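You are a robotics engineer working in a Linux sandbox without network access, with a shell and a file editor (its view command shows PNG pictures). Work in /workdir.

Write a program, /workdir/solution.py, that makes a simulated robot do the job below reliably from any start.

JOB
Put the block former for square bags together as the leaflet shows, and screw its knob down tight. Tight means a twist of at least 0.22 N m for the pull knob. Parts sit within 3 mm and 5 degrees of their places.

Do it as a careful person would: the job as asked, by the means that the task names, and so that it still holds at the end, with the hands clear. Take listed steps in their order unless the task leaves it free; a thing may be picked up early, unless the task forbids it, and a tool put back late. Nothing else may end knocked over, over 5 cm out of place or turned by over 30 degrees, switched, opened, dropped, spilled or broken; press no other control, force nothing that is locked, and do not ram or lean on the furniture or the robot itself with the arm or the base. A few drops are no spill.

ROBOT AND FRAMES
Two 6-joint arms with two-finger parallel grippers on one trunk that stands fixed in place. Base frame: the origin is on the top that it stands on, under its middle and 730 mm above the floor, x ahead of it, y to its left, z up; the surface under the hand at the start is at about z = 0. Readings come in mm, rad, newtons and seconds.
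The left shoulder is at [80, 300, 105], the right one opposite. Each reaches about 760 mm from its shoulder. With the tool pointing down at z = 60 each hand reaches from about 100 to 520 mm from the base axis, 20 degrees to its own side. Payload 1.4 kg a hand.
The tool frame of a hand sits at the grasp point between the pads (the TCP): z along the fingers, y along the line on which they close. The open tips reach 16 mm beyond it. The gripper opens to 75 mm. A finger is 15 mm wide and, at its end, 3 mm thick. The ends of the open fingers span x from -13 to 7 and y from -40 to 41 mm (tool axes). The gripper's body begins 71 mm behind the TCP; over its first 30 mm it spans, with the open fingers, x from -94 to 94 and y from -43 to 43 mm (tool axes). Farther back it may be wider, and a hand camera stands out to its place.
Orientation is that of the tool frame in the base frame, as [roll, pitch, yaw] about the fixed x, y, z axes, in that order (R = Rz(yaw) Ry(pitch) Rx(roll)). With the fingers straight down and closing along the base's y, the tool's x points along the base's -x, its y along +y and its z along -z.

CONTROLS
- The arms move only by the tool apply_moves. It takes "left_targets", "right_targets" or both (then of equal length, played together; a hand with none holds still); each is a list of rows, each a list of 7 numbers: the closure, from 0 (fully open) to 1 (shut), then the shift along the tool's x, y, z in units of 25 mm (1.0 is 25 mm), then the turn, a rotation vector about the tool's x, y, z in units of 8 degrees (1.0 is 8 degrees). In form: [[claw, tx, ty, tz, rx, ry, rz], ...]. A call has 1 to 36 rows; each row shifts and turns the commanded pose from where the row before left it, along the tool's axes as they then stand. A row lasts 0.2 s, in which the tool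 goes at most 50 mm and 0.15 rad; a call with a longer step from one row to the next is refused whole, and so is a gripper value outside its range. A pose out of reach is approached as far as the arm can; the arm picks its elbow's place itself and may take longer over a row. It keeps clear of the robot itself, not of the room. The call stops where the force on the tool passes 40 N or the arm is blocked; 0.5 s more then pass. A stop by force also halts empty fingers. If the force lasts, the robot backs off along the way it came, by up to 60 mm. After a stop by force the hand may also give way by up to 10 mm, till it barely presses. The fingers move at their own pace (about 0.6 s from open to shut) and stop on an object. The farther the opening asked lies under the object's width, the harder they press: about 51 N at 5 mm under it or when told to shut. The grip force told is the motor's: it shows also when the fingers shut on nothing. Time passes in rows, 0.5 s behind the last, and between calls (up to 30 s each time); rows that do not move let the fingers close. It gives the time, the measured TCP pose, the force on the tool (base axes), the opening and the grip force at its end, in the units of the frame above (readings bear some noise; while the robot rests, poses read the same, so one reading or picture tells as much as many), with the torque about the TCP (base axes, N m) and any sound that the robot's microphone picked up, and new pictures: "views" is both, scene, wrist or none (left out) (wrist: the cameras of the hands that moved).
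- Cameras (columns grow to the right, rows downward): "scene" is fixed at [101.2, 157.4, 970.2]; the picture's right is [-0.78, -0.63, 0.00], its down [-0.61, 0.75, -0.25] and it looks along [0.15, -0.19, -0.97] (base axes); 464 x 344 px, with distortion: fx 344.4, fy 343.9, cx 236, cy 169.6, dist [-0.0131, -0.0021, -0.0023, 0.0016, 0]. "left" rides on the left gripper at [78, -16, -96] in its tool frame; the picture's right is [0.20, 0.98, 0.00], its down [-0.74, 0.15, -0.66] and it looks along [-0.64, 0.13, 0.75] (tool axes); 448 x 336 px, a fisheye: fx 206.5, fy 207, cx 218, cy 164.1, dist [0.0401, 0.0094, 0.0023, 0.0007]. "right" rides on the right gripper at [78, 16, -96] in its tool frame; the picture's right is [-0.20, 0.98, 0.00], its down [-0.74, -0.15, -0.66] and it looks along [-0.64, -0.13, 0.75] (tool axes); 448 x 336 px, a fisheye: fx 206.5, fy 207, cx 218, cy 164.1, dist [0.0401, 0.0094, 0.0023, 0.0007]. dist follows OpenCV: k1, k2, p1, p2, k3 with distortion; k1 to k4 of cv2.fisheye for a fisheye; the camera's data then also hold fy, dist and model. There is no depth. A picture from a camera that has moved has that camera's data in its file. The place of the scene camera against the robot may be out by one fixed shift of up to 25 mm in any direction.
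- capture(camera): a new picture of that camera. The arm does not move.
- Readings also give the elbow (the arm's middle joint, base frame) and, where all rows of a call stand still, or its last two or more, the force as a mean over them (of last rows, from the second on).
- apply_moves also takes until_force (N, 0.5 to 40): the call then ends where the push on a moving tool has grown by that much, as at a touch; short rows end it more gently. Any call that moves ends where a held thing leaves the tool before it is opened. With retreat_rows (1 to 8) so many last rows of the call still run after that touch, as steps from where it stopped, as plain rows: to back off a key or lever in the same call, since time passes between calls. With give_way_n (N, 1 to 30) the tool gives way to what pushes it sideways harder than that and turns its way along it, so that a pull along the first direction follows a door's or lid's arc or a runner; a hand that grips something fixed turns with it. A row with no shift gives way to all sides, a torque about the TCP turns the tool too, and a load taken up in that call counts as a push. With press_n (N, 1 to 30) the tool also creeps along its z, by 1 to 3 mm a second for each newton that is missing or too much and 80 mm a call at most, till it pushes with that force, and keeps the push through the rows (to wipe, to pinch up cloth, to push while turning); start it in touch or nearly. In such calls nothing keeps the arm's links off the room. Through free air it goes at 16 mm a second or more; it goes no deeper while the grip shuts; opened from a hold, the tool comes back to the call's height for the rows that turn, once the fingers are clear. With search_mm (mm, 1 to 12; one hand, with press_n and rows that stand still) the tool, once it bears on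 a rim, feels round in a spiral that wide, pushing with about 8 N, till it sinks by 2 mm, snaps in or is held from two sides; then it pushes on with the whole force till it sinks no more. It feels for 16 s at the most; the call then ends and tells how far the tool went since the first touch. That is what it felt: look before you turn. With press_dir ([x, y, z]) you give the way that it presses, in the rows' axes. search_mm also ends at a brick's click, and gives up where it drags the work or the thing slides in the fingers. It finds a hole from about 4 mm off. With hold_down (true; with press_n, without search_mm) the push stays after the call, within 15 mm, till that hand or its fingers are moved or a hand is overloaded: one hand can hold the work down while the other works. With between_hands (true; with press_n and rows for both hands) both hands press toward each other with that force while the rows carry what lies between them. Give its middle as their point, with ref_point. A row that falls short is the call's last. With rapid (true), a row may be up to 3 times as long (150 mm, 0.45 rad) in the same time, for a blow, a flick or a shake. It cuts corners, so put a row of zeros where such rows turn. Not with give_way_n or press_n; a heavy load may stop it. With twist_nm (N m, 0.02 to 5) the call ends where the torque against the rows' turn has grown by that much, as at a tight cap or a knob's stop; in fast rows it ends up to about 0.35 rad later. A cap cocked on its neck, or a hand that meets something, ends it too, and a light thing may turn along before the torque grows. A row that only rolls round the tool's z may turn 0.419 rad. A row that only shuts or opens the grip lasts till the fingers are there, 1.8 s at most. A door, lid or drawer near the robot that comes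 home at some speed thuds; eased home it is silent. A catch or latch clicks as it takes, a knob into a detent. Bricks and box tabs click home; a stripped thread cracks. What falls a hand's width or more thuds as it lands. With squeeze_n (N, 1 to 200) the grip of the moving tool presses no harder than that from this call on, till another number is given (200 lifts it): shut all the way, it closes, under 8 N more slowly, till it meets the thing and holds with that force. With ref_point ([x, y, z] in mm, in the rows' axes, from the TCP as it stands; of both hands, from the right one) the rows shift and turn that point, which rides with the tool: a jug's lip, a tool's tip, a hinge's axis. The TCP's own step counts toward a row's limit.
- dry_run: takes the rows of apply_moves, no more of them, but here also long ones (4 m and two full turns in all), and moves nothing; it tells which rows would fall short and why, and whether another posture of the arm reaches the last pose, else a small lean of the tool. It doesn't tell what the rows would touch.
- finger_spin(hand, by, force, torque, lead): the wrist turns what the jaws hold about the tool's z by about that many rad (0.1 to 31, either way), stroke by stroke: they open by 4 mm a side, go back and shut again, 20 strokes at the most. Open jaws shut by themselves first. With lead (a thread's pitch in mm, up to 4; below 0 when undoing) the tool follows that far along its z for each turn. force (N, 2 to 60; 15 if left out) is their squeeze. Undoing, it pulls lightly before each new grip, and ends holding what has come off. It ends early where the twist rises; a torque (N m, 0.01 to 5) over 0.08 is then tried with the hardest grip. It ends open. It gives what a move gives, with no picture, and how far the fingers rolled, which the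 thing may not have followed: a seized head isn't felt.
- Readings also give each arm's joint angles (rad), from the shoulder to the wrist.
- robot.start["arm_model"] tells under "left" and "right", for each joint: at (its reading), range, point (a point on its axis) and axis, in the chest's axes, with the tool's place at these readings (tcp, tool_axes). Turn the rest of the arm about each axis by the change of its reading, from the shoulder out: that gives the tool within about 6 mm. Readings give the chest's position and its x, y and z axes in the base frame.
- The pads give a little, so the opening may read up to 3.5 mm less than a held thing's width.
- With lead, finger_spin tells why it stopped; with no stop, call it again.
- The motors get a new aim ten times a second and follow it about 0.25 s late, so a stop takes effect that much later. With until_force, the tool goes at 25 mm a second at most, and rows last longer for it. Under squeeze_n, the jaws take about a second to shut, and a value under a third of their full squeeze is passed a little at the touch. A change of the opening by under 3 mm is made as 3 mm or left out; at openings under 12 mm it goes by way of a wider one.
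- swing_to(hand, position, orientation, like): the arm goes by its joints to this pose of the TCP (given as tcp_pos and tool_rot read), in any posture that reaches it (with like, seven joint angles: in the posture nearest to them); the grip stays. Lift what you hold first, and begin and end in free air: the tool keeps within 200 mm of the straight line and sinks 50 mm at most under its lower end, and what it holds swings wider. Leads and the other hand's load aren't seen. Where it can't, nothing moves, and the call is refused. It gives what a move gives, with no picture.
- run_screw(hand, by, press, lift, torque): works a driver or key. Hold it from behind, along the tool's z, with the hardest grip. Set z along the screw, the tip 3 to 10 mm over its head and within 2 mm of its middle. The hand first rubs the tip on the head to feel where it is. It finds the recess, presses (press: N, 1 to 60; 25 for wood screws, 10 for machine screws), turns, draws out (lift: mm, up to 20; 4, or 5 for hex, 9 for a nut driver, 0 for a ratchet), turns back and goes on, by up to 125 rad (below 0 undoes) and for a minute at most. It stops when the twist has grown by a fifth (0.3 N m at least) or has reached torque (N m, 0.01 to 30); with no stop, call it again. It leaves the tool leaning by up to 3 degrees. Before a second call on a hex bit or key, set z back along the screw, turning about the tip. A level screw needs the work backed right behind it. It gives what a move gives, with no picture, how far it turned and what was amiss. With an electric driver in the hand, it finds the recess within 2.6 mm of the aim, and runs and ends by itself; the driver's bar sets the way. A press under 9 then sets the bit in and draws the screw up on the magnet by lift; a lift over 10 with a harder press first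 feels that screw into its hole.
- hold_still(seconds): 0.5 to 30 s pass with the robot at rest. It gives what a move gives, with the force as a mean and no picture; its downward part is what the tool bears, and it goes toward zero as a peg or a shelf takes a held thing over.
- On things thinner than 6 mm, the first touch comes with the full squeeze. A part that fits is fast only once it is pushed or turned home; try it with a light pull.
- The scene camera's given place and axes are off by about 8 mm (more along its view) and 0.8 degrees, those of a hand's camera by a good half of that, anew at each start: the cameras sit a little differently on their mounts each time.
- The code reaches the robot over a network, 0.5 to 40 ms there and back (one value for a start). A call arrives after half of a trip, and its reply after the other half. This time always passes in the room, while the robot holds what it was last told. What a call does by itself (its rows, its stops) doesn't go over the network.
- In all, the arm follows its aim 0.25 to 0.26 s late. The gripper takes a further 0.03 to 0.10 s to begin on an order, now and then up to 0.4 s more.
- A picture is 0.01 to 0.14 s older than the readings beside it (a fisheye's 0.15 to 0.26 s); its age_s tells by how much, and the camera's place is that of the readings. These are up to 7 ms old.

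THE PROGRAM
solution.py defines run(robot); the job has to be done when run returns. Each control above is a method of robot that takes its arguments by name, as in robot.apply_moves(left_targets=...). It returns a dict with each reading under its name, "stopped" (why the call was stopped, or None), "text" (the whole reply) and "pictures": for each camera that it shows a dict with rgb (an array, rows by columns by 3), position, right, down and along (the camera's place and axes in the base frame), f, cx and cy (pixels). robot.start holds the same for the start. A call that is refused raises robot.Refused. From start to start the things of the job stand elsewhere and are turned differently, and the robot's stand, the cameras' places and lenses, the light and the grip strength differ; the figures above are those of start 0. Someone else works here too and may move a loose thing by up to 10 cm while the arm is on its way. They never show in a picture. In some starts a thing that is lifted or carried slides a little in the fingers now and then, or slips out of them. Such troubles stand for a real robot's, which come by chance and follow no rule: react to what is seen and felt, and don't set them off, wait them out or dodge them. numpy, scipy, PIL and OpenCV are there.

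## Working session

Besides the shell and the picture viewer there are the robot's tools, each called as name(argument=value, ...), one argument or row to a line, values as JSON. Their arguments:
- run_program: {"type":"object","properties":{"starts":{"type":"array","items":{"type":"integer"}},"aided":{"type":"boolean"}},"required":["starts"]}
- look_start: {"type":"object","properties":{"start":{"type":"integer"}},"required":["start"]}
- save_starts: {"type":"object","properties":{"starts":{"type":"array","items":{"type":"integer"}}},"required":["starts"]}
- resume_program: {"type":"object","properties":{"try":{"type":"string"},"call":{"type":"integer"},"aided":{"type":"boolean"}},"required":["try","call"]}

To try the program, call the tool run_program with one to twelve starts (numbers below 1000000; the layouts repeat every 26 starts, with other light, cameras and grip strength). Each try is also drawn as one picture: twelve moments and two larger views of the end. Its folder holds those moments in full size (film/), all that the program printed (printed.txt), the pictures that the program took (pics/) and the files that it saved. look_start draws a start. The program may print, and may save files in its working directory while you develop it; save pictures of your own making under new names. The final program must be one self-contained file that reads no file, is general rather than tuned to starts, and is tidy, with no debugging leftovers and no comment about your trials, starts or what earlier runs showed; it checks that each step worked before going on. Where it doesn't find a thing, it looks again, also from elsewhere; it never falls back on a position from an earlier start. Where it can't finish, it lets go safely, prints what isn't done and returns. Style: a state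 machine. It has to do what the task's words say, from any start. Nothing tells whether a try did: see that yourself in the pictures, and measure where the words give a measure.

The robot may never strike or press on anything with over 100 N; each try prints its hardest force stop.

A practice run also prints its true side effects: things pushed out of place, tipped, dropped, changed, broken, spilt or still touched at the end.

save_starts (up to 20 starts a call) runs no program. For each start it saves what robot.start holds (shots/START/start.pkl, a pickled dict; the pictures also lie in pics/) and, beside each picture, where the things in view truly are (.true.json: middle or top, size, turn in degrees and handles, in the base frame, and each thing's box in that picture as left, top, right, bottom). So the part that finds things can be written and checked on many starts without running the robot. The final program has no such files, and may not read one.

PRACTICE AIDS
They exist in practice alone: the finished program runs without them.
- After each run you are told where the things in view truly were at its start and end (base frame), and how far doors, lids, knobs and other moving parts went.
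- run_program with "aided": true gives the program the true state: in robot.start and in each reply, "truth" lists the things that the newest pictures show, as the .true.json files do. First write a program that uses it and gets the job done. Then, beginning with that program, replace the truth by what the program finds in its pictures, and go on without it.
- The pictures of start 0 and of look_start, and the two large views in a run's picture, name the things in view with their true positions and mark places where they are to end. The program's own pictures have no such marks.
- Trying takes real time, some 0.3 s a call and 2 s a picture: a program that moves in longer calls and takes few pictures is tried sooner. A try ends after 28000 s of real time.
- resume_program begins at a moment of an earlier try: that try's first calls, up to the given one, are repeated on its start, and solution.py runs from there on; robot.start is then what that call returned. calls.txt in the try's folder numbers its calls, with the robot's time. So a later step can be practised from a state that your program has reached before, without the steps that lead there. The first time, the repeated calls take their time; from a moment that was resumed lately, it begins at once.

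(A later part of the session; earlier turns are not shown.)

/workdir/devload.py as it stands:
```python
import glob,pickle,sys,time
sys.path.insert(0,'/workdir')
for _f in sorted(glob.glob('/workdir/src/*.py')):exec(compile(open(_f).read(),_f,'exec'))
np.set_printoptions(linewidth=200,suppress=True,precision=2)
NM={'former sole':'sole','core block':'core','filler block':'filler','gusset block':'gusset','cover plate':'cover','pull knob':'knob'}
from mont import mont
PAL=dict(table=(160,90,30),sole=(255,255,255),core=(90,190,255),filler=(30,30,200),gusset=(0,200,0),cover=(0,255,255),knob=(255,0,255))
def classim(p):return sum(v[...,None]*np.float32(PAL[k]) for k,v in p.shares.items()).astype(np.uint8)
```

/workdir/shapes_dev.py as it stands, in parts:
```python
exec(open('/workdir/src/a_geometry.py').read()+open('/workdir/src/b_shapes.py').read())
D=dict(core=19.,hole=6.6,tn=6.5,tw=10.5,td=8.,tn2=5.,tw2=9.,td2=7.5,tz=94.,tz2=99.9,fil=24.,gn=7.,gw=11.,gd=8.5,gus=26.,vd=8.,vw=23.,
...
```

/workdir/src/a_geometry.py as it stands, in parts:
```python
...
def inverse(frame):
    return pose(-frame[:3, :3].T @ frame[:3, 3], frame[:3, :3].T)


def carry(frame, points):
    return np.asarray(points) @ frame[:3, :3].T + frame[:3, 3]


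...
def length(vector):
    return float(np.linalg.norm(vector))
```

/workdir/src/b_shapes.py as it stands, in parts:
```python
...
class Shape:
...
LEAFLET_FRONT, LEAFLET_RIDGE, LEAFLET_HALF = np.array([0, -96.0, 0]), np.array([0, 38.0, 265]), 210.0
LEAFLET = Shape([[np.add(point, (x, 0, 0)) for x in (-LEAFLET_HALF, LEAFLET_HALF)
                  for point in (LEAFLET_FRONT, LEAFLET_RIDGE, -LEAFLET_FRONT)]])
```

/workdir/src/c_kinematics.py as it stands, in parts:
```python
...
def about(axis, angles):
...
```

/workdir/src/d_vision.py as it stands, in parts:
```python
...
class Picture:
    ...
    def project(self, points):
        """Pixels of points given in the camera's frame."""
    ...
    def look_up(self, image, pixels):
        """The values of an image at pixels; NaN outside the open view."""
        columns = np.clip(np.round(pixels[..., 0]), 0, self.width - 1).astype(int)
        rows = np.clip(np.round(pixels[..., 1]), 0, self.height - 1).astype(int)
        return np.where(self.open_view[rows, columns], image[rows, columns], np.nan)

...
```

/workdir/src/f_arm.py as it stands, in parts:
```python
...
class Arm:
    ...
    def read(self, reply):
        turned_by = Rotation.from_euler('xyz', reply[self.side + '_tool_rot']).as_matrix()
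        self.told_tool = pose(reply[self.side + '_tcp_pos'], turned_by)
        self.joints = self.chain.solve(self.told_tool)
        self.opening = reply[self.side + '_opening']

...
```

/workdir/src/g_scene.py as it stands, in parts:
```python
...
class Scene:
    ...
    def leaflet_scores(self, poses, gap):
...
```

```bash
cd /workdir && cat src/d_vision.py src/e_belief.py
```

```text
# ----------------------------------------------------------------------------
# Pictures, and fitting a shape's edges to them
# ----------------------------------------------------------------------------
# Mean and spread of redness, blueness and brightness, once the camera's cast is taken out
COLOURS = {'table': ((-0.13, 0.10, 4.72), (0.035, 0.028, 0.3)), 'sole': ((0.0, -0.01, 4.9), (0.025, 0.04, 0.3)),
           'core': ((0.20, -0.32, 4.4), (0.04, 0.06, 0.4)), 'filler': ((0.31, -0.21, 3.8), (0.07, 0.07, 0.42)),
           'gusset': ((-0.48, -0.27, 4.0), (0.12, 0.1, 0.45)), 'cover': ((0.22, -1.05, 4.6), (0.05, 0.22, 0.4)),
           'knob': ((-0.03, 0.03, 3.6), (0.06, 0.05, 0.42))}


def hues_of(rgb):
    red, green, blue = np.log(cv2.GaussianBlur(rgb.astype(np.float32), (0, 0), 0.6) + 6).transpose(2, 0, 1)
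    return np.stack([red - green, blue - green, (red + green + blue) / 3], -1)


def colour_cast(rgb):
    """How a camera's colours are off, judged by the blue table top, which has to be in the picture."""
    hues = hues_of(rgb).reshape(-1, 3)
    hues = hues[(hues[:, 2] > np.median(hues[:, 2]) - 0.3) & (hues[:, 1] > -0.08)]
    blueness = hues[:, 1] - hues[:, 0]
    table = hues[np.abs(blueness - np.percentile(blueness, 88) + 0.02) < 0.07]
    return np.median(table, axis=0) - COLOURS['table'][0]


def colour_shares(hues):
    """For each known colour, how likely each pixel is to show it."""
    odds = {name: (1 + (((hues - np.float32(mean)) / np.float32(spread)) ** 2).sum(-1) / 5) ** -4 / np.prod(spread)
            for name, (mean, spread) in COLOURS.items()}
    total = sum(odds.values()) + 0.5
    return {name: (value / total).astype(np.float32) for name, value in odds.items()}


class Picture:
    def __init__(self, data, cast):
        rgb = data['rgb'].astype(np.float32)
        self.height, self.width = rgb.shape[:2]
        self.focal = np.array([data['f'], data.get('fy', data['f'])])
        self.middle = np.array([data['cx'], data['cy']])
        self.lens = np.array(data.get('dist', [0.0] * 5))
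        self.fisheye = data.get('model') == 'fisheye'
        u, _, v = np.linalg.svd(np.array([data['right'], data['down'], data['along']]).T)
        self.told_pose = pose(data['position'], u @ v)
        unlit = (cv2.blur(rgb.max(2), (3, 3)) < 9).astype(np.uint8)
        rows, columns = np.indices(unlit.shape)
        unlit[np.hypot(columns - self.middle[0], rows - self.middle[1]) < 0.45 * self.width] = 0
        unlit *= self.fisheye
        self.usable = self.open_view = cv2.erode(1 - unlit, np.ones((7, 7), np.uint8), borderValue=0) > 0
        self.pixel_rays = self.rays(np.stack([columns, rows], -1))
        self.shares = colour_shares(hues_of(rgb) - np.float32(cast))
        grey = rgb.mean(2, keepdims=True)
        self.tones = np.concatenate([grey, 1.5 * (rgb - grey)], 2) * np.float32(np.exp(-cast[2]))

    def camera(self):
        return self.told_pose

    def project(self, points):
        """Pixels of points given in the camera's frame."""
        k = self.lens
        if self.fisheye:
            aside = np.maximum(np.hypot(points[..., 0], points[..., 1]), 1e-9)
            angle = np.minimum(np.arctan2(aside, points[..., 2]), 1.7)
            a2 = angle * angle
            bent = angle * (1 + a2 * (k[0] + a2 * (k[1] + a2 * (k[2] + a2 * k[3]))))
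            return points[..., :2] * (bent / aside)[..., None] * self.focal + self.middle
        flat = points[..., :2] / np.maximum(points[..., 2:], 1e-3)
        r2 = np.minimum((flat * flat).sum(-1, keepdims=True), 1.5)
        return flat * (1 + r2 * (k[0] + r2 * k[1])) * self.focal + self.middle

    def rays(self, pixels):
        """Unit rays through pixels, in the camera's frame."""
        flat = (np.asarray(pixels, float) - self.middle) / self.focal
        bent = np.maximum(np.linalg.norm(flat, axis=-1), 1e-9)
        k, size = self.lens, bent
        for _ in range(8):
            a2 = size * size
            size = bent / (1 + a2 * (k[0] + a2 * (k[1] + self.fisheye * a2 * (k[2] + a2 * k[3]))))
        angle = size if self.fisheye else np.arctan(size)
        return np.concatenate([flat * (np.sin(angle) / bent)[..., None], np.cos(angle)[..., None]], -1)

    def inside(self, pixels):
        column, row = np.round(pixels[..., 0]).astype(int), np.round(pixels[..., 1]).astype(int)
        within = (column >= 0) & (column < self.width) & (row >= 0) & (row < self.height)
        return within & self.usable[np.clip(row, 0, self.height - 1), np.clip(column, 0, self.width - 1)]

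    def look_up(self, image, pixels):
        """The values of an image at pixels; NaN outside the open view."""
        columns = np.clip(np.round(pixels[..., 0]), 0, self.width - 1).astype(int)
        rows = np.clip(np.round(pixels[..., 1]), 0, self.height - 1).astype(int)
        return np.where(self.open_view[rows, columns], image[rows, columns], np.nan)

    def window(self, shape, frame, pad):
        """The rows and columns in which a shape may show."""
        pixels = self.project(carry(frame, shape.skeleton))
        low = np.clip(pixels.min(0) - pad - 2, 0, (self.width, self.height)).astype(int)
        high = np.clip(pixels.max(0) + pad + 3, 0, (self.width, self.height)).astype(int)
        return slice(low[1], high[1]), slice(low[0], high[0])

    def silhouette(self, shape, frame, pad):
        """A window round a shape, and the shape's distance at each of its pixels."""
        window = self.window(shape, frame, pad)
        return window, self.depth_map([(shape, frame)], window)[window]

    def depth_map(self, bodies, window=(slice(0, 10 ** 4),) * 2):
        depth = np.full((self.height, self.width), np.inf)
        for shape, frame in bodies:
            part = tuple(slice(max(a.start, b.start), min(a.stop, b.stop))
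                         for a, b in zip(window, self.window(shape, frame, 0)))
            rays = self.pixel_rays[part]
            if rays.size:
                found = shape.entry(-frame[:3, :3].T @ frame[:3, 3], rays.reshape(-1, 3) @ frame[:3, :3])
                depth[part] = np.minimum(depth[part], found.reshape(rays.shape[:2]))
        return depth


def sample(image, pixels):
    grid = pixels.astype(np.float32).reshape(len(pixels), -1, 2)
    values = cv2.remap(image, grid[..., 0], grid[..., 1], cv2.INTER_LINEAR, borderMode=cv2.BORDER_REPLICATE)
    return values.reshape(pixels.shape[:-1] + image.shape[2:])


def hit_distance(rays, bodies, grow=0.0):
    """How far rays from the camera go before they meet one of the (shape, pose) bodies."""
    nearest = np.full(len(rays), np.inf)
    for shape, frame in bodies:
        centre = carry(frame, shape.centre)
        size = np.linalg.norm(rays, axis=1)
        close = np.linalg.norm(np.cross(rays, centre), axis=1) < (shape.radius + grow + 1) * size
        if close.any():
            eye = -frame[:3, :3].T @ frame[:3, 3]
            nearest[close] = np.minimum(nearest[close], shape.entry(eye, rays[close] @ frame[:3, :3], grow))
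    return nearest


class EdgeView:
    """The edge points of a shape that a camera sees, with their pixels, normals and weights."""

    def __init__(self, picture, shape, frame, others):
        points, along = carry(frame, shape.points), shape.along @ frame[:3, :3].T
        pixels = picture.project(points)
        tangent = (picture.project(points + 0.5 * along) - pixels) / 0.5
        scale = np.linalg.norm(tangent, axis=1)
        seen = picture.inside(pixels) & (scale > 0.12)
        seen[seen] = hit_distance(points[seen], [(shape, frame)], -0.12) > 1
        aside = np.cross(points[seen], along[seen])
        aside *= 0.2 / np.linalg.norm(aside, axis=1, keepdims=True)
        outline = seen.copy()
        outline[seen] = np.isinf(np.maximum(*[hit_distance(points[seen] + side * aside, [(shape, frame)])
                                              for side in (1, -1)]))
        if shape.outline_only:
            seen &= outline
        seen[seen] = hit_distance(points[seen], others, -0.1) > 1
        seen[seen] = hit_distance(points[seen], others, 1.5) > 1 - 4 / np.linalg.norm(points[seen], axis=1)
        self.local, self.pixels, self.outline = shape.points[seen], pixels[seen], outline[seen]
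        self.tangent = tangent[seen] / scale[seen, None]
        self.normal = np.stack([-self.tangent[:, 1], self.tangent[:, 0]], 1)
        offset = self.pixels[None] - self.pixels[:, None]
        across = np.abs((offset * self.normal[:, None]).sum(2))
        beside = np.abs((offset * self.tangent[:, None]).sum(2)) < 0.5 + 1.5 * scale[seen][None]
        parallel, owner = np.abs(self.tangent @ self.tangent.T), shape.owner[seen]
        rival = beside & (owner[None] != owner[:, None]) & (parallel > 0.85) & ((across > 0.35) | (parallel < 0.997))
        room = np.where(rival, across, 99).min(1, initial=99)
        self.room = np.where(self.outline, np.maximum(room, 6), room)
        self.weight = np.where(room > 2.5, 1, np.where(self.outline, 0.4, 0.04)) * np.minimum(scale[seen], 1.3)


def find_steps(image, view, reach):
    """Offset along its normal, and strength, of the colour step nearest each edge point."""
    offsets = np.arange(-reach - 1.5, reach + 1.6, 0.5)
    lines = view.pixels[:, None] + offsets[None, :, None] * view.normal[:, None]
    profile = sum(sample(image, lines + side * view.tangent[:, None]) for side in (-1.0, 0.0, 1.0)) / 3
    profile = profile.reshape(len(lines), len(offsets), -1)
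    slope = np.linalg.norm(profile[:, 4:] + profile[:, 3:-1] - profile[:, 1:-3] - profile[:, :-4], axis=2) / 2
    where = offsets[3:-3]
    left, mid, right = slope[:, :-2], slope[:, 1:-1], slope[:, 2:]
    width = np.clip(0.5 * view.room, 1.0, 0.7 * reach)[:, None]
    merit = np.where((mid >= left) & (mid > right), mid * np.exp(-0.5 * (where / width) ** 2), 0)
    best = merit.argmax(1)
    pick = np.arange(len(best)), best
    bend = np.minimum(left[pick] - 2 * mid[pick] + right[pick], -1e-6)
    found = where[best] + 0.5 * np.clip(0.5 * (left[pick] - right[pick]) / bend, -1, 1)
    return found, np.where(merit[pick] > 0, mid[pick], 0)


def edge_slopes(picture, frame, local, normal):
    """How each edge pixel moves along its normal with a step of the shape, in the shape's axes."""
    points = carry(frame, local)
    pixels = picture.project(points)
    push = np.stack([((picture.project(points + 0.05 * axis) - pixels) * normal).sum(1) / 0.05
                     for axis in frame[:3, :3].T], 1)
    return np.hstack([push, np.cross(local, push)]), pixels


class Match:
    """The pose of a shape that best fits the edges in a picture, near a guess of known spread."""

    def __init__(self, picture, shape, guess, spread, start, others, reaches):
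        self.frame, self.support, self.surprise = start, 0.0, 0.0
        self.range = length(carry(start, shape.centre))
        prior = np.linalg.inv(spread)
        for reach in reaches:
            self.view = view = EdgeView(picture, shape, self.frame, others)
            if view.weight.sum() < 3:
                return
            offset, strength = find_steps(picture.tones, view, reach)
            found = view.pixels + offset[:, None] * view.normal
            self.clarity = strength ** 2 / (strength ** 2 + 9 ** 2)
            for sweep in range(3):
                slopes, pixels = edge_slopes(picture, self.frame, view.local, view.normal)
                self.miss = miss = ((found - pixels) * view.normal).sum(1)
                width = max(0.4, reach / (2.5 + 1.5 * sweep))
                weight = view.weight * self.clarity / (1 + (miss / width) ** 2) / max(0.5, reach / 4) ** 2
                information, pull = slopes.T @ (slopes * weight[:, None]), slopes.T @ (weight * miss)
                home = step_between(self.frame, guess)
                self.frame = self.frame @ nudge(np.linalg.solve(information + prior, pull + prior @ home))
        counts = view.weight * np.where(view.outline, 1, 0.5)
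        self.support = counts @ (self.clarity / (1 + (miss / 0.8) ** 4)) / counts.sum()
        sight_line = self.frame[:3, :3].T @ carry(self.frame, shape.centre)
        floor = np.diag(np.r_[np.full(3, 0.0012 * self.range), np.full(3, (0.1 + 0.001 * self.range) * DEG)] ** 2)
        floor[:3, :3] += np.outer(sight_line, sight_line) * 0.004 ** 2
        soften = np.linalg.inv(np.eye(6) + information @ floor)
        self.information, self.rest = soften @ information, soften @ -prior @ step_between(self.frame, guess)
        self.pull = self.pull_toward(guess)
        self.surprise = step_between(guess, self.frame) @ np.linalg.solve(spread + floor, step_between(guess, self.frame))

    def pull_toward(self, frame):
        return self.rest + self.information @ step_between(frame, self.frame)
# ----------------------------------------------------------------------------
# One Kalman filter over the arms' calibration errors and the parts' poses
# ----------------------------------------------------------------------------
class Belief:
    """Holds the covariance; each owner keeps its own values and takes corrections."""

    def __init__(self):
        self.spread = np.zeros((0, 0))
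        self.owners = []

    def enrol(self, owner, sigma):
        owner.slot = np.arange(len(self.spread), len(self.spread) + len(sigma))
        self.spread = np.pad(self.spread, (0, len(sigma)))
        self.owners.append(owner)
        self.fade(owner.slot, 0, sigma)

    def fade(self, slot, keep, sigma):
        """Keep only a share of what is known of some values, and add this much doubt."""
        self.spread[slot] *= keep
        self.spread[:, slot] *= keep
        self.spread[slot, slot] += np.square(sigma)

    def foresee(self, slopes):
        return slopes @ self.spread @ slopes.T

    def update(self, slopes, information, pull):
        """Take in a measured pose, given by its information matrix and its pull on the foreseen one."""
        gain = self.spread @ slopes.T @ np.linalg.inv(np.eye(6) + information @ self.foresee(slopes))
        step = gain @ pull
        self.spread -= gain @ information @ slopes @ self.spread
        self.spread = (self.spread + self.spread.T) / 2
        for owner in self.owners:
            owner.correct(step[owner.slot])
```

```bash
cd /workdir && cat src/f_arm.py src/g_scene.py
```

```text
# ----------------------------------------------------------------------------
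# An arm: where it truly is, what room it takes, and how it is moved
# ----------------------------------------------------------------------------
class Trouble(Exception):
    """A step did not work out."""


def spread_of(mm, degrees):
    return np.r_[np.broadcast_to(mm, 3), np.broadcast_to(degrees, 3) * DEG]


STAND, OFFSET, SAG, DRIFT, MOUNT = (slice(6 * index, 6 * index + 6) for index in range(5))
ARM_DOUBT = np.r_[spread_of(4.0, 0.8), np.full(6, 1.4 * DEG), np.array([0, 0.1, 0.3, 1.2, 2.0, 0]) * DEG,
                  spread_of(0.7, 0.22), spread_of((2.6, 2.8, 4.8), 0.4)]
FRICTION_LEAD = np.array([6, 12, 11, 14, 11, 10]) * 1e-3


@functools.lru_cache(maxsize=None)
def hand_balls(side, opening):
    """Balls (x, y, z, radius) that cover the hand, fingers first."""
    balls = []
    for sign, z in itertools.product((1, -1), (14, 7, 0, -10, -22, -36, -54)):
        radius = np.interp(-z, (-14, 14, 56), (2.0, 3.6, 12.5))
        front, back = 7 - radius, np.interp(-z, (-16, 33, 56), (-6, -41, -60)) + radius
        for x in np.linspace(back, front, 3 if z > -15 else 4):
            balls.append((x, sign * (opening / 2 + radius), z, radius))
    balls += [(x, y, -80, 17) for x in (-82, -56, -30, -4) for y in (-38, -13, 13, 38)]
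    toward = -16 if side == 'left' else 16
    balls += [(-44, 0, -112, 36), (10, 0, -112, 16), (35, toward / 3, -112, 15), (58, toward / 2, -112, 16),
              (85, toward, -105, 25)]
    return np.array(balls, float)


class Arm:
    def __init__(self, rig, side):
        start = rig.robot.start
        self.rig, self.side = rig, side
        self.inward = -1 if side == 'left' else 1
        self.chain = Chain(start['arm_model'][side], np.array(start['chest position']))
        self.read(start)
        self.command, self.in_step = self.told_tool, True
        self.cast = colour_cast(start['pictures'][side]['rgb'])
        self.told_mount = inverse(self.told_tool) @ Picture(start['pictures'][side], self.cast).told_pose
        self.errors = np.zeros(len(ARM_DOUBT))
        self.looked_from = self.joints
        self.lead = np.array([-FRICTION_LEAD, FRICTION_LEAD])
        self.closure, self.load = 0.0, None
        rig.belief.enrol(self, ARM_DOUBT)

    def read(self, reply):
        turned_by = Rotation.from_euler('xyz', reply[self.side + '_tool_rot']).as_matrix()
        self.told_tool = pose(reply[self.side + '_tcp_pos'], turned_by)
        self.joints = self.chain.solve(self.told_tool)
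        self.opening = reply[self.side + '_opening']

    def correct(self, step):
        self.errors += step

    # Where it truly is
    def stand(self):
        return pose(self.chain.base) @ nudge(self.errors[STAND]) @ pose(-self.chain.base)

    def bend(self, joints):
        return self.errors[OFFSET] + self.errors[SAG] * self.chain.gravity(joints)

    def tool(self, joints=None):
        joints = self.joints if joints is None else joints
        return self.stand() @ self.chain.forward(joints + self.bend(joints)) @ nudge(self.errors[DRIFT])

    def mount(self):
        return self.told_mount @ nudge(self.errors[MOUNT])

    def solve(self, tools):
        """The joint readings at which the tool truly stands in these poses."""
        true = self.chain.solve(inverse(self.stand()) @ tools @ inverse(nudge(self.errors[DRIFT])))
        return true - self.bend(true - self.bend(true))

    def slack(self, tools):
        return self.chain.slack(self.solve(tools))

    def balls(self, joints, opening):
        """Centres and radii of balls that cover hand, wrist and forearm, for a batch of joints."""
        (_, elbow, hinge, wrist), swung, axes = self.chain.frames(joints + self.bend(joints))
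        hand = hand_balls(self.side, round(opening))
        centres = wrist[:, None] + (hand[:, :3] + self.chain.reach) @ axes.transpose(0, 2, 1)
        links = [wrist, wrist + 58 * swung[..., 0]] + [hinge + share * (elbow - hinge) for share in (0, .25, .5, .75, 1)]
        centres = np.concatenate([centres, np.stack(links, 1)], 1)
        return carry(self.stand(), centres), np.r_[hand[:, 3], np.full(len(links), 46.0)]

    # How it is moved
    def rows_to(self, joints, pace):
        """Rows that take the command along a straight line in joint space."""
        start = self.chain.solve(self.command)
        marks = self.chain.forward(np.linspace(start, joints, 9))
        steps = np.array([step_between(a, b) for a, b in zip(marks, marks[1:])])
        count = 8 * max(np.linalg.norm(steps[:, :3], axis=1).max() / pace,
                        np.linalg.norm(steps[:, 3:], axis=1).max() / min(0.13, pace / 200))
        rows = []
        for tool in self.chain.forward(np.linspace(start, joints, max(1, int(np.ceil(count))) + 1)[1:]):
            rows.append(self.row(step_between(self.command, tool)))
            self.command = tool
        return rows

    def row(self, step=np.zeros(6)):
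        return [float(value) for value in np.r_[self.closure, step[:3] / 25, step[3:] / (8 * DEG)]]

    def send(self, rows, **options):
        for first in range(0, len(rows), 36):
            reply = self.rig.call('apply_moves', **{self.side + '_targets': rows[first:first + 36]}, **options)
            if reply['stopped'] or 'out of reach' in reply['text']:
                self.command, self.in_step = self.told_tool, False
                raise Trouble(f"the {self.side} arm stopped: {reply['stopped'] or 'out of reach'}")
        return reply

    def follow(self, path, pace=32.0):
        low, high = self.chain.limits.T
        self.send([row for joints in path for row in self.rows_to(np.clip(joints, low + 0.01, high - 0.01), pace)])

    def get_in_step(self):
        """After a stop the command is only roughly known; in free air, set it anew."""
        if not self.in_step:
            angles = Rotation.from_matrix(self.told_tool[:3, :3]).as_euler('xyz')
            self.command, self.in_step = self.told_tool, True
            self.rig.call('swing_to', hand=self.side, position=self.command[:3, 3].tolist(), orientation=angles.tolist())


class Rig:
    def __init__(self, robot):
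        self.robot, self.belief = robot, Belief()
        self.arms = [Arm(self, side) for side in ('left', 'right')]

    def call(self, control, **arguments):
        try:
            reply = getattr(self.robot, control)(**arguments)
        except self.robot.Refused as refusal:
            raise Trouble(f'{control} was refused: {refusal}') from refusal
        for arm in self.arms:
            arm.read(reply)
        return reply
# ----------------------------------------------------------------------------
# What is on the table, as the hand cameras show it
# ----------------------------------------------------------------------------
ON_TABLE = spread_of((0, 0, 0.1), (0.05, 0.05, 0))


def doubt_on_table(mm, degrees):
    return ON_TABLE + spread_of((mm, mm, 0), (0, 0, degrees))


def both(matrix):
    return np.kron(np.eye(2), matrix)


class Part:
    """A part whose pose is kept in the base frame, or in the tool frame of the arm that holds it."""

    def __init__(self, kind, frame):
        self.kind, self.shape, self.frame = kind, SHAPES[kind], frame
        self.holder, self.seat = None, None
        self.trust, self.nearest, self.sight = 0, np.inf, None

    def correct(self, step):
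        self.frame = pose(self.frame[:3, 3] + step[:3], rotation(step[3:]) @ self.frame[:3, :3])

    def where(self):
        return self.frame if self.holder is None else self.holder.tool() @ self.frame

    def middle(self):
        return carry(self.where(), self.shape.centre)


def spun(frame, centre, angle, axis=UP):
    """The pose after a turn about an axis through a point."""
    return pose(centre) @ pose(matrix=rotation(angle * axis)) @ pose(-centre) @ frame


class Sight(Picture):
    """A picture from a hand camera, with the arm's joints at that moment."""

    def __init__(self, arm, data):
        super().__init__(data, arm.cast)
        self.arm, self.joints, self.tried = arm, arm.joints, set()
        self.hand = hand_shape(round(arm.opening * 2) / 2)
        self.hand_depth = self.depth_map([self.own_hand()])
        self.open_view = self.usable & (cv2.dilate(np.isfinite(self.hand_depth).astype(np.uint8), np.ones((5, 5))) == 0)

    def camera(self):
        return self.arm.tool(self.joints) @ self.arm.mount()

    def own_hand(self):
        return self.hand, inverse(self.arm.mount())

    def frame_of(self, part):
        if part.holder is self.arm:
            return inverse(self.arm.mount()) @ part.frame
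        return inverse(self.camera()) @ part.where()

    def camera_slopes(self):
        """How the camera moves, in its own axes, with each of the arm's errors."""
        camera, errors, slopes = self.camera(), self.arm.errors, []
        for index in range(len(errors)):
            errors[index] += 1e-4
            slopes.append(step_between(camera, self.camera()) / 1e-4)
            errors[index] -= 1e-4
        return np.array(slopes).T

    def slopes(self, frame, camera_slopes, part=None, in_hand=False):
        """How a thing seen at this pose moves, in its own axes, with all that the filter estimates."""
        slopes = np.zeros((6, len(self.arm.rig.belief.spread)))
        moved = np.vstack([camera_slopes[:3] + np.cross(camera_slopes[3:].T, frame[:3, 3]).T, camera_slopes[3:]])
        used = MOUNT if in_hand else slice(None)
        slopes[:, self.arm.slot[used]] = -(both(frame[:3, :3].T) @ moved)[:, used]
        if part is not None:
            slopes[:, part.slot] = both(part.frame[:3, :3].T)
        return slopes

    def overlay(self, kind, frame, hidden, reach):
        """Slide a part's silhouette over its colour: best score, its pixel shift, and the share in view."""
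        window, depth = self.silhouette(SHAPES[kind], frame, reach + 4)
        body = np.isfinite(depth)
        if body.sum() < 12:
            return 0.0, np.zeros(2), 0.0
        ring = (cv2.dilate(body.astype(np.uint8), np.ones((7, 7))) > 0) & ~body
        if kind == 'sole':
            body[body] = carry(inverse(frame), self.pixel_rays[window][body] * depth[body, None])[:, 2] < PLATE_HEIGHT + 1
        body = cv2.erode(body.astype(np.uint8), np.ones((3, 3))) > 0
        shown = self.usable[window] & (hidden[window] > np.where(np.isfinite(depth), depth, depth.min()) - 2)
        own, table = self.shares[kind][window], self.shares['table'][window]
        scores = sum(cv2.matchTemplate(np.pad(gain * shown, reach).astype(np.float32), mask.astype(np.float32), cv2.TM_CCORR)
                     for gain, mask in ((1.25 * own - 0.75 * table - 0.25, body), (-0.6 * own, ring)))
        row, column = np.unravel_index(scores.argmax(), scores.shape)
        return scores.max(), np.array([column, row]) - reach, (body & shown).sum()

    def locate(self, kind, guesses, spread, others, tries=1):
        """The best match for a part, starting from those of the guessed poses that fit its colour best."""
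        shape = SHAPES[kind]
        hidden = np.minimum(self.hand_depth, self.depth_map(others, self.window(shape, guesses[0], 60)))
        starts = []
        for guess in guesses:
            moves = np.vstack([edge_slopes(self, guess, shape.centre[None], normal[None])[0] for normal in np.eye(2)])
            doubt = moves @ spread @ moves.T
            reach = int(min(40, 3 * np.sqrt(np.trace(doubt))))
            score, moved, _ = self.overlay(kind, guess, hidden, reach) if reach > 2 else (0, np.zeros(2), 0)
            starts.append((score, guess, guess @ nudge(spread @ moves.T @ np.linalg.solve(doubt, moved))))
        starts.sort(key=lambda start: -start[0])
        reaches = (5, 3, 2, 2) if reach > 2 else (3, 2, 2)
        best = None
        for _, guess, start in starts[:tries]:
            match = Match(self, shape, guess, spread, start, others + [self.own_hand()], reaches)
            score, _, match.area = self.overlay(kind, match.frame, hidden, 0)
            match.colour = score / max(match.area, 1)
            match.merit = match.support + 0.5 * match.colour - 0.002 * match.surprise
            if best is None or match.merit > best.merit:
                best = match
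        return best


class Scene:
    def __init__(self, rig):
        self.rig, self.belief = rig, rig.belief
        self.parts, self.sights, self.leaflet = [], [], None
        overview = rig.robot.start['pictures']['scene']
        self.overview = Picture(overview, colour_cast(overview['rgb']))

    def bodies(self, sight, without=None):
        """All known things but one, in the frame of a camera."""
        bodies = [(part.shape, sight.frame_of(part)) for part in self.parts if part is not without]
        if self.leaflet is not None:
            bodies.append((LEAFLET, inverse(sight.camera()) @ self.leaflet))
        return bodies

    def measure_mount(self, sight):
        """The outline of the fingers tells how the camera sits on the hand."""
        for _ in range(2):
            hand, guess = sight.own_hand()
            slopes = sight.slopes(guess, sight.camera_slopes(), in_hand=True)
            spread = self.belief.foresee(slopes)
            starts = [shift(x, y) @ guess for x in (-4, 0, 4) for y in (-4, 0, 4)]
            match = max((Match(sight, hand, guess, spread, start, [], (6, 4, 2, 2)) for start in starts),
                        key=lambda match: match.support)
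            if match.support > 0.8:
                self.belief.update(slopes, match.information, match.pull)
                sight.hand_depth = sight.depth_map([sight.own_hand()])
                return True
        return False

    def settle_drift(self, sight):
        """The small errors that the arm's model leaves change as the arm moves on."""
        arm = sight.arm
        keep = np.exp(-0.02 - length(sight.joints - arm.looked_from) / 0.6)
        self.belief.fade(arm.slot[DRIFT], keep, ARM_DOUBT[DRIFT] * np.sqrt(1 - keep ** 2))
        arm.errors[DRIFT] *= keep
        arm.looked_from = sight.joints

    def study(self, sight, search=True):
        """Follow the known parts in a picture, then look in it for others."""
        self.settle_drift(sight)
        camera_slopes = sight.camera_slopes()
        for part in sorted(self.parts, key=lambda part: length(sight.frame_of(part)[:3, 3])):
            if part.holder in (None, sight.arm):
                self.follow(sight, part, camera_slopes)
        while search and self.search(sight, camera_slopes):
            pass

    def follow(self, sight, part, camera_slopes):
        guess, others = sight.frame_of(part), self.bodies(sight, part)
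        points = carry(guess, part.shape.points[::4])
        shown = sight.inside(sight.project(points)) & (hit_distance(points, others + [sight.own_hand()], -1) > 1)
        loose = part.holder is None and part.seat is None
        if shown.mean() < (0.45 if loose else 0.1):
            return
        slopes = sight.slopes(guess, camera_slopes, part, part.holder is not None)
        match = sight.locate(part.kind, [guess], self.belief.foresee(slopes), others)
        if match.support > 0.55 and match.colour > 0.3 and match.surprise < 40:
            self.belief.update(slopes, match.information, match.pull)
            part.trust, part.sight = min(part.trust + 1, 3), sight
            part.match = match
        elif loose and match.area > 60 and match.colour < -0.1:
            part.trust -= 2
            if part.trust < 0 or match.range < 330:
                self.parts.remove(part)

    def search(self, sight, camera_slopes):
        """Add the part that best explains a patch of colour which no known part accounts for."""
        sure = [(part.shape, sight.frame_of(part)) for part in self.parts
                if part.holder or part.seat or (part.sight is sight and part.nearest < 1.3 * part.match.range)]
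        explained = cv2.dilate(np.isfinite(sight.depth_map(sure)).astype(np.uint8), np.ones((5, 5))) > 0
        found = []
        for kind in SHAPES:
            mask = ((sight.shares[kind] > 0.5) & sight.open_view & ~explained).astype(np.uint8)
            _, _, stats, centres = cv2.connectedComponentsWithStats(cv2.morphologyEx(mask, cv2.MORPH_OPEN, np.ones((3, 3))))
            for area, centre in zip(stats[1:, cv2.CC_STAT_AREA], centres[1:]):
                key = kind, area, tuple(centre.round())
                if area > 30 and key not in sight.tried:
                    match = self.explain(sight, kind, area, centre, camera_slopes)
                    found += [(match.merit * match.area ** 0.2, kind, match, key)] if match else []
                    if not match:
                        sight.tried.add(key)
        if not found:
            return False
        _, kind, match, key = max(found, key=lambda entry: entry[0])
        sight.tried.add(key)
        self.admit(sight, kind, match, camera_slopes)
        return True

    def explain(self, sight, kind, area, pixel, camera_slopes):
        """The match of a part standing where a patch of its colour is seen, if it is a convincing one."""
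        camera, shape = sight.camera(), SHAPES[kind]
        ray = camera[:3, :3] @ sight.rays(pixel)
        spot = camera[:3, 3] + ray * ((PLATE_HEIGHT if kind == 'sole' else shape.centre[2]) - camera[2, 3]) / min(ray[2], -0.01)
        if not self.could_stand_at(spot):
            return None
        yaws = np.arange(0, SYMMETRY[kind] - 0.01, 15 * DEG)
        guesses = [inverse(camera) @ upright(spot[0], spot[1], yaw) for yaw in yaws]
        seeming = np.isfinite(sight.silhouette(shape, guesses[0], 0)[1]).sum()
        if not 0.25 * seeming < area < 3 * seeming:
            return None
        others = [(part.shape, sight.frame_of(part)) for part in self.parts
                  if part.sight is sight and length((part.middle() - spot)[:2]) > 40]
        seen = self.belief.foresee(sight.slopes(guesses[0], camera_slopes))
        spread = np.diag(np.r_[0, 0, seen[2, 2], np.full(2, np.trace(seen[3:5, 3:5]) / 2), 0] + doubt_on_table(25, 10) ** 2)
        match = sight.locate(kind, guesses, spread, others, tries=5)
        whole = sight.inside(sight.project(carry(match.frame, shape.points))).mean()
        around = camera @ match.frame
        foot = at_height(rectangle(shape.low[0] - 10, shape.high[0] + 10, shape.low[1] - 10, shape.high[1] + 10), 0)
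        foot = np.vstack([np.linspace(a, b, 6) for a, b in loop(foot)])
        foot = carry(match.frame, foot)
        table, paper = [np.nansum(sight.look_up(sight.shares[name], sight.project(foot))) for name in ('table', 'sole')]
        convincing = match.support > 0.62 and match.colour > 0.5 and whole > 0.75 and table > max(5, 1.5 * paper)
        return match if convincing and self.could_stand_at(around[:3, 3]) else None

    def could_stand_at(self, spot):
        robot = [(0, 0)] + [arm.chain.base[:2] for arm in self.rig.arms]
        behind = self.leaflet is not None and (np.abs(carry(inverse(self.leaflet), spot)[:2]) < (195, 80)).all()
        return (-80 < spot[0] < 820 and abs(spot[1]) < 750 and not behind
                and min(length(spot[:2] - point) for point in robot) > 75)

    def admit(self, sight, kind, match, camera_slopes):
        """Enter a newly matched part, unless one that was seen from nearer stands in its place."""
        seen = sight.camera() @ match.frame
        part = Part(kind, upright(seen[0, 3], seen[1, 3], yaw_of(seen)))
        rivals = [other for other in self.parts if length((other.middle() - part.middle())[:2]) < 30]
        if any(other.holder or other.seat or other.nearest < 0.9 * match.range for other in rivals):
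            return
        self.parts = [other for other in self.parts if other not in rivals] + [part]
        self.belief.enrol(part, doubt_on_table(30, 15))
        guess = sight.frame_of(part)
        pull = match.pull_toward(guess)
        self.belief.update(sight.slopes(guess, camera_slopes, part), match.information, pull)
        part.trust, part.nearest, part.sight, part.match = 1, match.range, sight, match

    def find_leaflet(self):
        """Search for the pose at which the leaflet's outline has paper inside and table outside."""
        rounds = [(35, 12 * DEG, 35), (12, 4 * DEG, 20), (4, 1.3 * DEG, 10)]
        for step, angle, gap in rounds[0 if self.leaflet is None else 1:]:
            if self.leaflet is None:
                axes = np.arange(200, 900, step), np.arange(-700, 700, step), np.arange(-np.pi, np.pi, angle)
            else:
                axes = [middle + size * np.arange(-4, 5) for middle, size in
                        zip((*self.leaflet[:2, 3], yaw_of(self.leaflet)), (step, step, angle))]
            poses = np.stack(np.meshgrid(*axes), -1).reshape(-1, 3)
            scores = np.concatenate([self.leaflet_scores(batch, gap) for batch in np.array_split(poses, len(poses) // 700)])
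            self.leaflet = upright(*poses[scores.argmax()])

    def leaflet_scores(self, poses, gap):
        slope = (LEAFLET_RIDGE - LEAFLET_FRONT) / length(LEAFLET_RIDGE - LEAFLET_FRONT)
        across, back = np.eye(3)[:2]
        pairs = [(LEAFLET_FRONT + x * across, slope, -back) for x in np.linspace(-170, 170, 7)]
        for side in (across, -across):
            pairs += [(LEAFLET_FRONT + LEAFLET_HALF * side + distance * way, -side, side)
                      for way, distance in ((slope, 50), (slope, 110), (slope, 170), (back, 60), (back, 140))]
        face = [LEAFLET_FRONT + x * across + up * slope for x in np.linspace(-175, 175, 8) for up in (45, 80, 165, 200)]
        local = np.array([edge + gap * inward for edge, inward, _ in pairs] + [edge + gap * out for edge, _, out in pairs] + face)
        points = local @ about(2, poses[:, 2]).transpose(0, 2, 1) + (poses * (1, 1, 0))[:, None]
        scores, count = 0, len(pairs)
        for sight in [self.overview] + self.sights:
            camera = sight.camera()
            pixels = sight.project(carry(inverse(camera), points))
            inside, outside, printed = pixels[:, :count], pixels[:, count:2 * count], pixels[:, 2 * count:]
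            paper, table = sight.shares['sole'] + sight.shares['knob'], sight.shares['table']
            ink = cv2.blur(sum(sight.shares[kind] for kind in ('filler', 'gusset', 'cover')), (9, 9))
            scores += np.nansum(np.minimum(sight.look_up(paper, inside), sight.look_up(table, outside)), 1)
            scores -= np.nansum(sight.look_up(table, inside), 1) + np.nansum(sight.look_up(table, printed), 1)
            shown, inked, white = [np.nansum(sight.look_up(image, printed), 1) for image in (np.ones_like(ink), ink, paper)]
            facing = ((camera[:3, 3] - points[:, -1]) * (about(2, poses[:, 2]) @ np.cross(across, slope))).sum(1) > 0
            scores += facing * (np.minimum.reduce([shown, inked / 0.1, white / 0.4]) - 0.5 * shown)
        return scores
```

View /workdir/tmp/a.png

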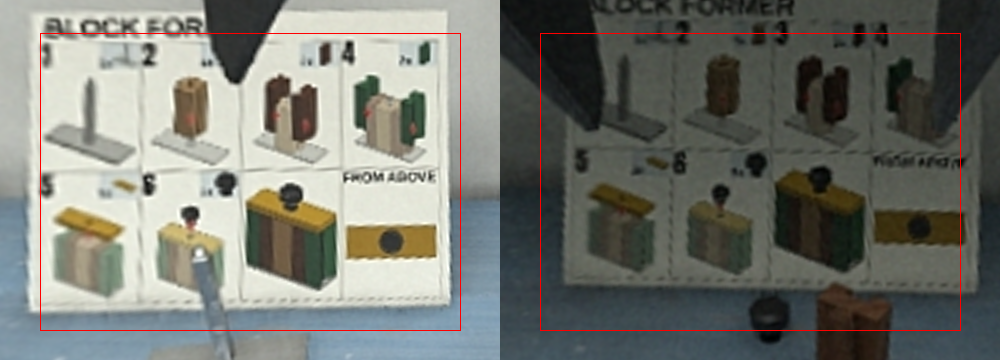

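```bash
cd /workdir && cat tmp/lrect.py tmp/ldbg.py tmp/surv.py; cat mont.py
```

```text
exec(open('/workdir/tmp/surv.py').read().split("if __name__")[0])
ims=[]
for d,i in(('012_start7',11),('012_start16',2)):
    s=int(d.split('start')[-1]);D=pickle.load(open(f'runs/{d}/log.pkl','rb'));e=D['log'][i];p=Picture(e['pic'],colour_cast(D['start']['pictures'][e['side']]['rgb']))
    L=[t for t in LAY[s] if t['name']=='leaflet'][0];slope=(LEAFLET_RIDGE-LEAFLET_FRONT)/297
    X,U=np.meshgrid(np.arange(-250,250.),np.arange(330,-30.,-1));P=LEAFLET_FRONT+X[...,None]*(1,0,0)+U[...,None]*slope
    px=p.project(carry(inverse(p.told_pose)@upright(*L['centre'][:2],L['yaw']*DEG),P)).astype(np.float32)
    im=cv2.remap(np.ascontiguousarray(e['pic']['rgb'][...,::-1]),px[...,0],px[...,1],cv2.INTER_CUBIC);cv2.rectangle(im,(40,33),(460,330),(0,0,255));ims.append(im)
mont(ims,2,'tmp/a.png',1)
exec(open('/workdir/tmp/surv.py').read().split("if __name__")[0])
ims=[]
for d in sorted(glob.glob('runs/01[12]_start*')):
    s=int(d.split('start')[-1]);D=pickle.load(open(d+'/log.pkl','rb'));r=R();r.start=D['start'];rig=Rig(r);sc=Scene(rig)
    for a in rig.arms:sc.sights.append(Sight(a,r.start['pictures'][a.side]))
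    for e in D['log']:
        if e['tag'][2]>300:a=rig.arms[e['side']=='right'];a.joints,a.opening=e['joints'],e['opening'];sc.sights.append(Sight(a,e['pic']))
    L=[t for t in LAY[s] if t['name']=='leaflet'][0];t=np.array([*L['centre'][:2],L['yaw']*DEG])
    poses=np.stack(np.meshgrid(np.arange(200,900,35),np.arange(-700,700,35),np.arange(-np.pi,np.pi,12*DEG)),-1).reshape(-1,3)
    S=np.concatenate([sc.leaflet_scores(b,35) for b in np.array_split(poses,40)]);near=np.linalg.norm(poses[:,:2]-t[:2],axis=1)<150
    a,b=poses[near][S[near].argmax()],poses[~near][S[~near].argmax()];A=sc.sights;per=[]
    sc.sights=[];o=sc.leaflet_scores(np.array([a,b]),35);per=[o]
    for x in A:sc.sights=[x];per.append(sc.leaflet_scores(np.array([a,b]),35)-o)
    per=np.array(per).round().astype(int);print(s,((a-t)*[1,1,57.3]).round(),per.sum(0),(b*[1,1,57.3]).round(),per.T.tolist())
    if s in(10,25):
        for x in[sc.overview]+[A[i] for i in(1,5,6,7)]:
            im=classim(x)
            for p,c in((a,(0,0,0)),(b,(0,128,255))):
                for px in x.project(carry(inverse(x.camera())@upright(*p),LEAFLET.skeleton)):cv2.circle(im,tuple(int(v) for v in np.clip(px,-999,999)),5,c,-1)
            ims.append(im)
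mont(ims,5,'tmp/a.png',.65)
exec(open('/workdir/devload.py').read())
LAY=pickle.load(open('tmp/layouts.pkl','rb'));NM2=NM
class R:pass
def report(sc,s):
    T=[t for t in LAY[s%26] if t['name'] in NM];out=[];used=set()
    for t in T:
        c=[(length(p.middle()[:2]-t['centre'][:2]),i) for i,p in enumerate(sc.parts) if p.kind==NM[t['name']]]
        if not c or min(c)[0]>45:out.append('MISS '+NM[t['name']]+str(t['centre'][:2]));continue
        d,i=min(c);p=sc.parts[i];used.add(i);out.append('%s %.0f/%.0f'%(p.kind[:3],d,wrap(yaw_of(p.frame)-t['yaw']*DEG,SYMMETRY[p.kind])/DEG))
    out+=['EXTRA %s %s t%d'%(p.kind,p.middle().round(),p.trust) for i,p in enumerate(sc.parts) if i not in used]
    return ', '.join(out)
def leaf(sc,s):
    L=[t for t in LAY[s%26] if t['name']=='leaflet'][0];return np.round([*(sc.leaflet[:2,3]-L['centre'][:2]),wrap(yaw_of(sc.leaflet)-L['yaw']*DEG)/DEG])
def go(d):
    s=int(d.split('start')[-1]);D=pickle.load(open(d+'/log.pkl','rb'));r=R();r.start=D['start'];rig=Rig(r);sc=Scene(rig);t0=time.time();ok=[]
    def sight(e):
        a=rig.arms[e['side']=='right'];a.joints,a.opening=e['joints'],e['opening'];S=Sight(a,e['pic']);sc.sights.append(S);return S
    for a in rig.arms:sc.sights.append(Sight(a,r.start['pictures'][a.side]))
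    for e in D['log']:
        if e['tag'][2]>300:
            S=sight(e)
            if e['tag'][0]==5:ok.append(sc.measure_mount(S))
    sc.find_leaflet();l0=leaf(sc,s);t1=time.time()
    for S in sc.sights:sc.study(S)
    sc.find_leaflet();l1=leaf(sc,s)
    for e in D['log']:
        if e['tag'][2]<=300:sc.study(sight(e))
    sc.find_leaflet()
    print(s,ok,l0,l1,leaf(sc,s),'%.0fs %.0fs'%(t1-t0,time.time()-t1),'\n   ',report(sc,s),flush=True)
    return sc
if __name__=='__main__':
    ds=sorted(glob.glob('runs/01[12]_start*'))
    if len(sys.argv)>1:ds=[d for d in ds if d.split('start')[-1] in sys.argv[1:]]
    from multiprocessing import Pool
    def f(d):go(d)
    Pool(2).map(f,ds,1)
import sys, cv2, numpy as np
def mont(ims, cols, out, scale=1):
    ims=[cv2.imread(i) if isinstance(i,str) else i for i in ims]
    h=max(i.shape[0] for i in ims); w=max(i.shape[1] for i in ims)
    rows=(len(ims)+cols-1)//cols
    M=np.zeros((rows*h,cols*w,3),np.uint8)
    for k,i in enumerate(ims):
        M[(k//cols)*h:(k//cols)*h+i.shape[0],(k%cols)*w:(k%cols)*w+i.shape[1]]=i
    if scale!=1: M=cv2.resize(M,None,fx=scale,fy=scale,interpolation=cv2.INTER_CUBIC)
    cv2.imwrite(out,M)
if __name__=='__main__':
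    mont(sys.argv[4:],int(sys.argv[2]),sys.argv[1],float(sys.argv[3]))
```

```bash
cd /workdir && python - <<'E'
s=open('src/g_scene.py').read()
old=s[s.index("    def leaflet_scores"):]
new='''    def leaflet_scores(self, poses, gap):
        slope = (LEAFLET_RIDGE - LEAFLET_FRONT) / length(LEAFLET_RIDGE - LEAFLET_FRONT)
        across, back = np.eye(3)[:2]
        pairs = [(LEAFLET_FRONT + x * across, slope, -back) for x in np.linspace(-170, 170, 7)]
        for side in (across, -across):
            pairs += [(LEAFLET_FRONT + LEAFLET_HALF * side + distance * way, -side, side)
                      for way, distance in ((slope, 50), (slope, 110), (slope, 170), (back, 60), (back, 140))]
        face = [LEAFLET_FRONT + x * across + up * slope for x in np.linspace(-175, 175, 8) for up in (45, 80, 165, 200)]
        groups = [[edge + gap * inward for edge, inward, _ in pairs], [edge + gap * out for edge, _, out in pairs], face,
                  [LEAFLET_FRONT + x * across + up * slope for x, up in LEAFLET_YELLOW]]
        points = np.vstack(groups) @ about(2, poses[:, 2]).transpose(0, 2, 1) + (poses * (1, 1, 0))[:, None]
        scores = 0
        for sight in [self.overview] + self.sights:
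            camera = sight.camera()
            pixels = sight.project(carry(inverse(camera), points))
            inside, outside, printed, spots = np.split(pixels, np.cumsum([len(group) for group in groups[:3]]), 1)
            paper, table = sight.shares['sole'] + sight.shares['knob'], sight.shares['table']
            scores += np.nansum(np.minimum(sight.look_up(paper, inside), sight.look_up(table, outside)), 1)
            scores -= np.nansum(sight.look_up(table, inside), 1) + np.nansum(sight.look_up(table, printed), 1)
            yellow = cv2.dilate(sight.shares['cover'], np.ones((round(0.3 * gap + 3) * 2 + 1,) * 2))
            found = np.nan_to_num(sight.look_up(yellow, spots) - 0.5).sum(1)
            toward = camera[:3, 3] - points[:, -1]
            facing = (toward * (about(2, poses[:, 2]) @ np.cross(across, slope))).sum(1) / np.linalg.norm(toward, axis=1)
            scores += 8 * (facing > 0.15) * found
        return scores
'''
s=s.replace(old,new);open('src/g_scene.py','w').write(s)
s=open('src/b_shapes.py').read()
s=s.replace("LEAFLET = Shape(","LEAFLET_YELLOW = [(-149, 89), (-49, 73), (51, 111), (150, 69)]\nLEAFLET = Shape(")
open('src/b_shapes.py','w').write(s)
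E
time OMP_NUM_THREADS=1 python tmp/ldbg.py
```

```text
0 [-6. 37. -7.] [107  42] [ 585. -210. -168.] [[22, 0, 4, 0, 24, 21, 1, 17, 18], [3, 4, -3, 0, 12, 7, 0, 10, 9]]
10 [ 18.  16. -10.] [61 29] [ 620. -280.  132.] [[18, 1, 11, 0, 2, 13, 0, 7, 9], [-4, 0, 1, 0, 19, 4, 0, 4, 5]]
25 [  1. -16.  -3.] [55 17] [550. 560.  96.] [[14, 0, 7, 0, 2, 9, -6, 12, 17], [1, 3, 0, 4, 4, 4, 0, 0, 1]]
12 [46. 31. -1.] [123  32] [ 760.  105. -144.] [[20, 5, 12, 6, 21, 17, 0, 18, 24], [-2, 4, 0, 8, 10, 1, 0, -4, 15]]
14 [68. 31.  2.] [77 29] [ 655. -210.  156.] [[16, -5, 4, 0, 8, 13, 0, 21, 20], [2, 2, 0, 0, 5, 15, 0, 2, 3]]
16 [ 23.  27. -11.] [116  49] [ 760. -105.  156.] [[20, 9, 17, 0, 21, 10, 0, 18, 21], [3, 9, 3, 0, 10, 16, 0, 5, 3]]
17 [22. -1. -5.] [89 27] [ 480. -140. -144.] [[19, -1, 4, 0, 14, 12, 0, 18, 23], [-1, 5, 0, 0, 12, -2, 0, 12, 1]]
19 [ 33.  14. -12.] [70 24] [ 795.  105. -180.] [[20, 9, -6, 7, 19, 20, 0, -5, 6], [0, 0, -8, 12, 14, 11, 0, -10, 5]]
20 [25. 25. -2.] [94 33] [725. 210. -60.] [[16, 12, 6, 5, 19, 15, 0, 23, -2], [-7, -1, -8, 6, 9, 3, 0, 13, 18]]
21 [-2. 23.  5.] [108  15] [ 725. -245.  168.] [[25, 4, 4, 0, 23, 20, 0, 13, 19], [0, -4, 0, 0, 7, 10, 0, 1, 1]]
24 [61.  9.  4.] [105  48] [865. -70. -36.] [[13, 8, 2, 0, 23, 18, 4, 18, 19], [-13, 7, 4, 0, 21, 16, -7, 8, 12]]
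4 [-32.  23.  -5.] [110  33] [760.   0. -12.] [[20, 9, 10, 0, 14, 23, 0, 18, 16], [-6, 3, 2, 0, 3, 5, -5, 15, 16]]
5 [47. 15. -3.] [72 37] [760.  35. 168.] [[19, 0, 1, 6, 16, 17, 0, -2, 15], [-3, 1, 1, 3, 16, 16, 0, -1, 4]]
7 [ 19. -26.  -8.] [102  14] [ 725. -140. -168.] [[14, -3, 8, 1, 14, 20, 2, 23, 23], [-3, -8, 2, 0, 5, 11, 0, 0, 7]]
8 [ 9. -6.  7.] [111  18] [760.  70. 156.] [[11, 5, 3, 0, 20, 20, 7, 24, 21], [5, 1, 0, 1, 3, 3, 0, 2, 3]]
real	0m38.728s
user	0m37.659s
sys	0m0.507s
```

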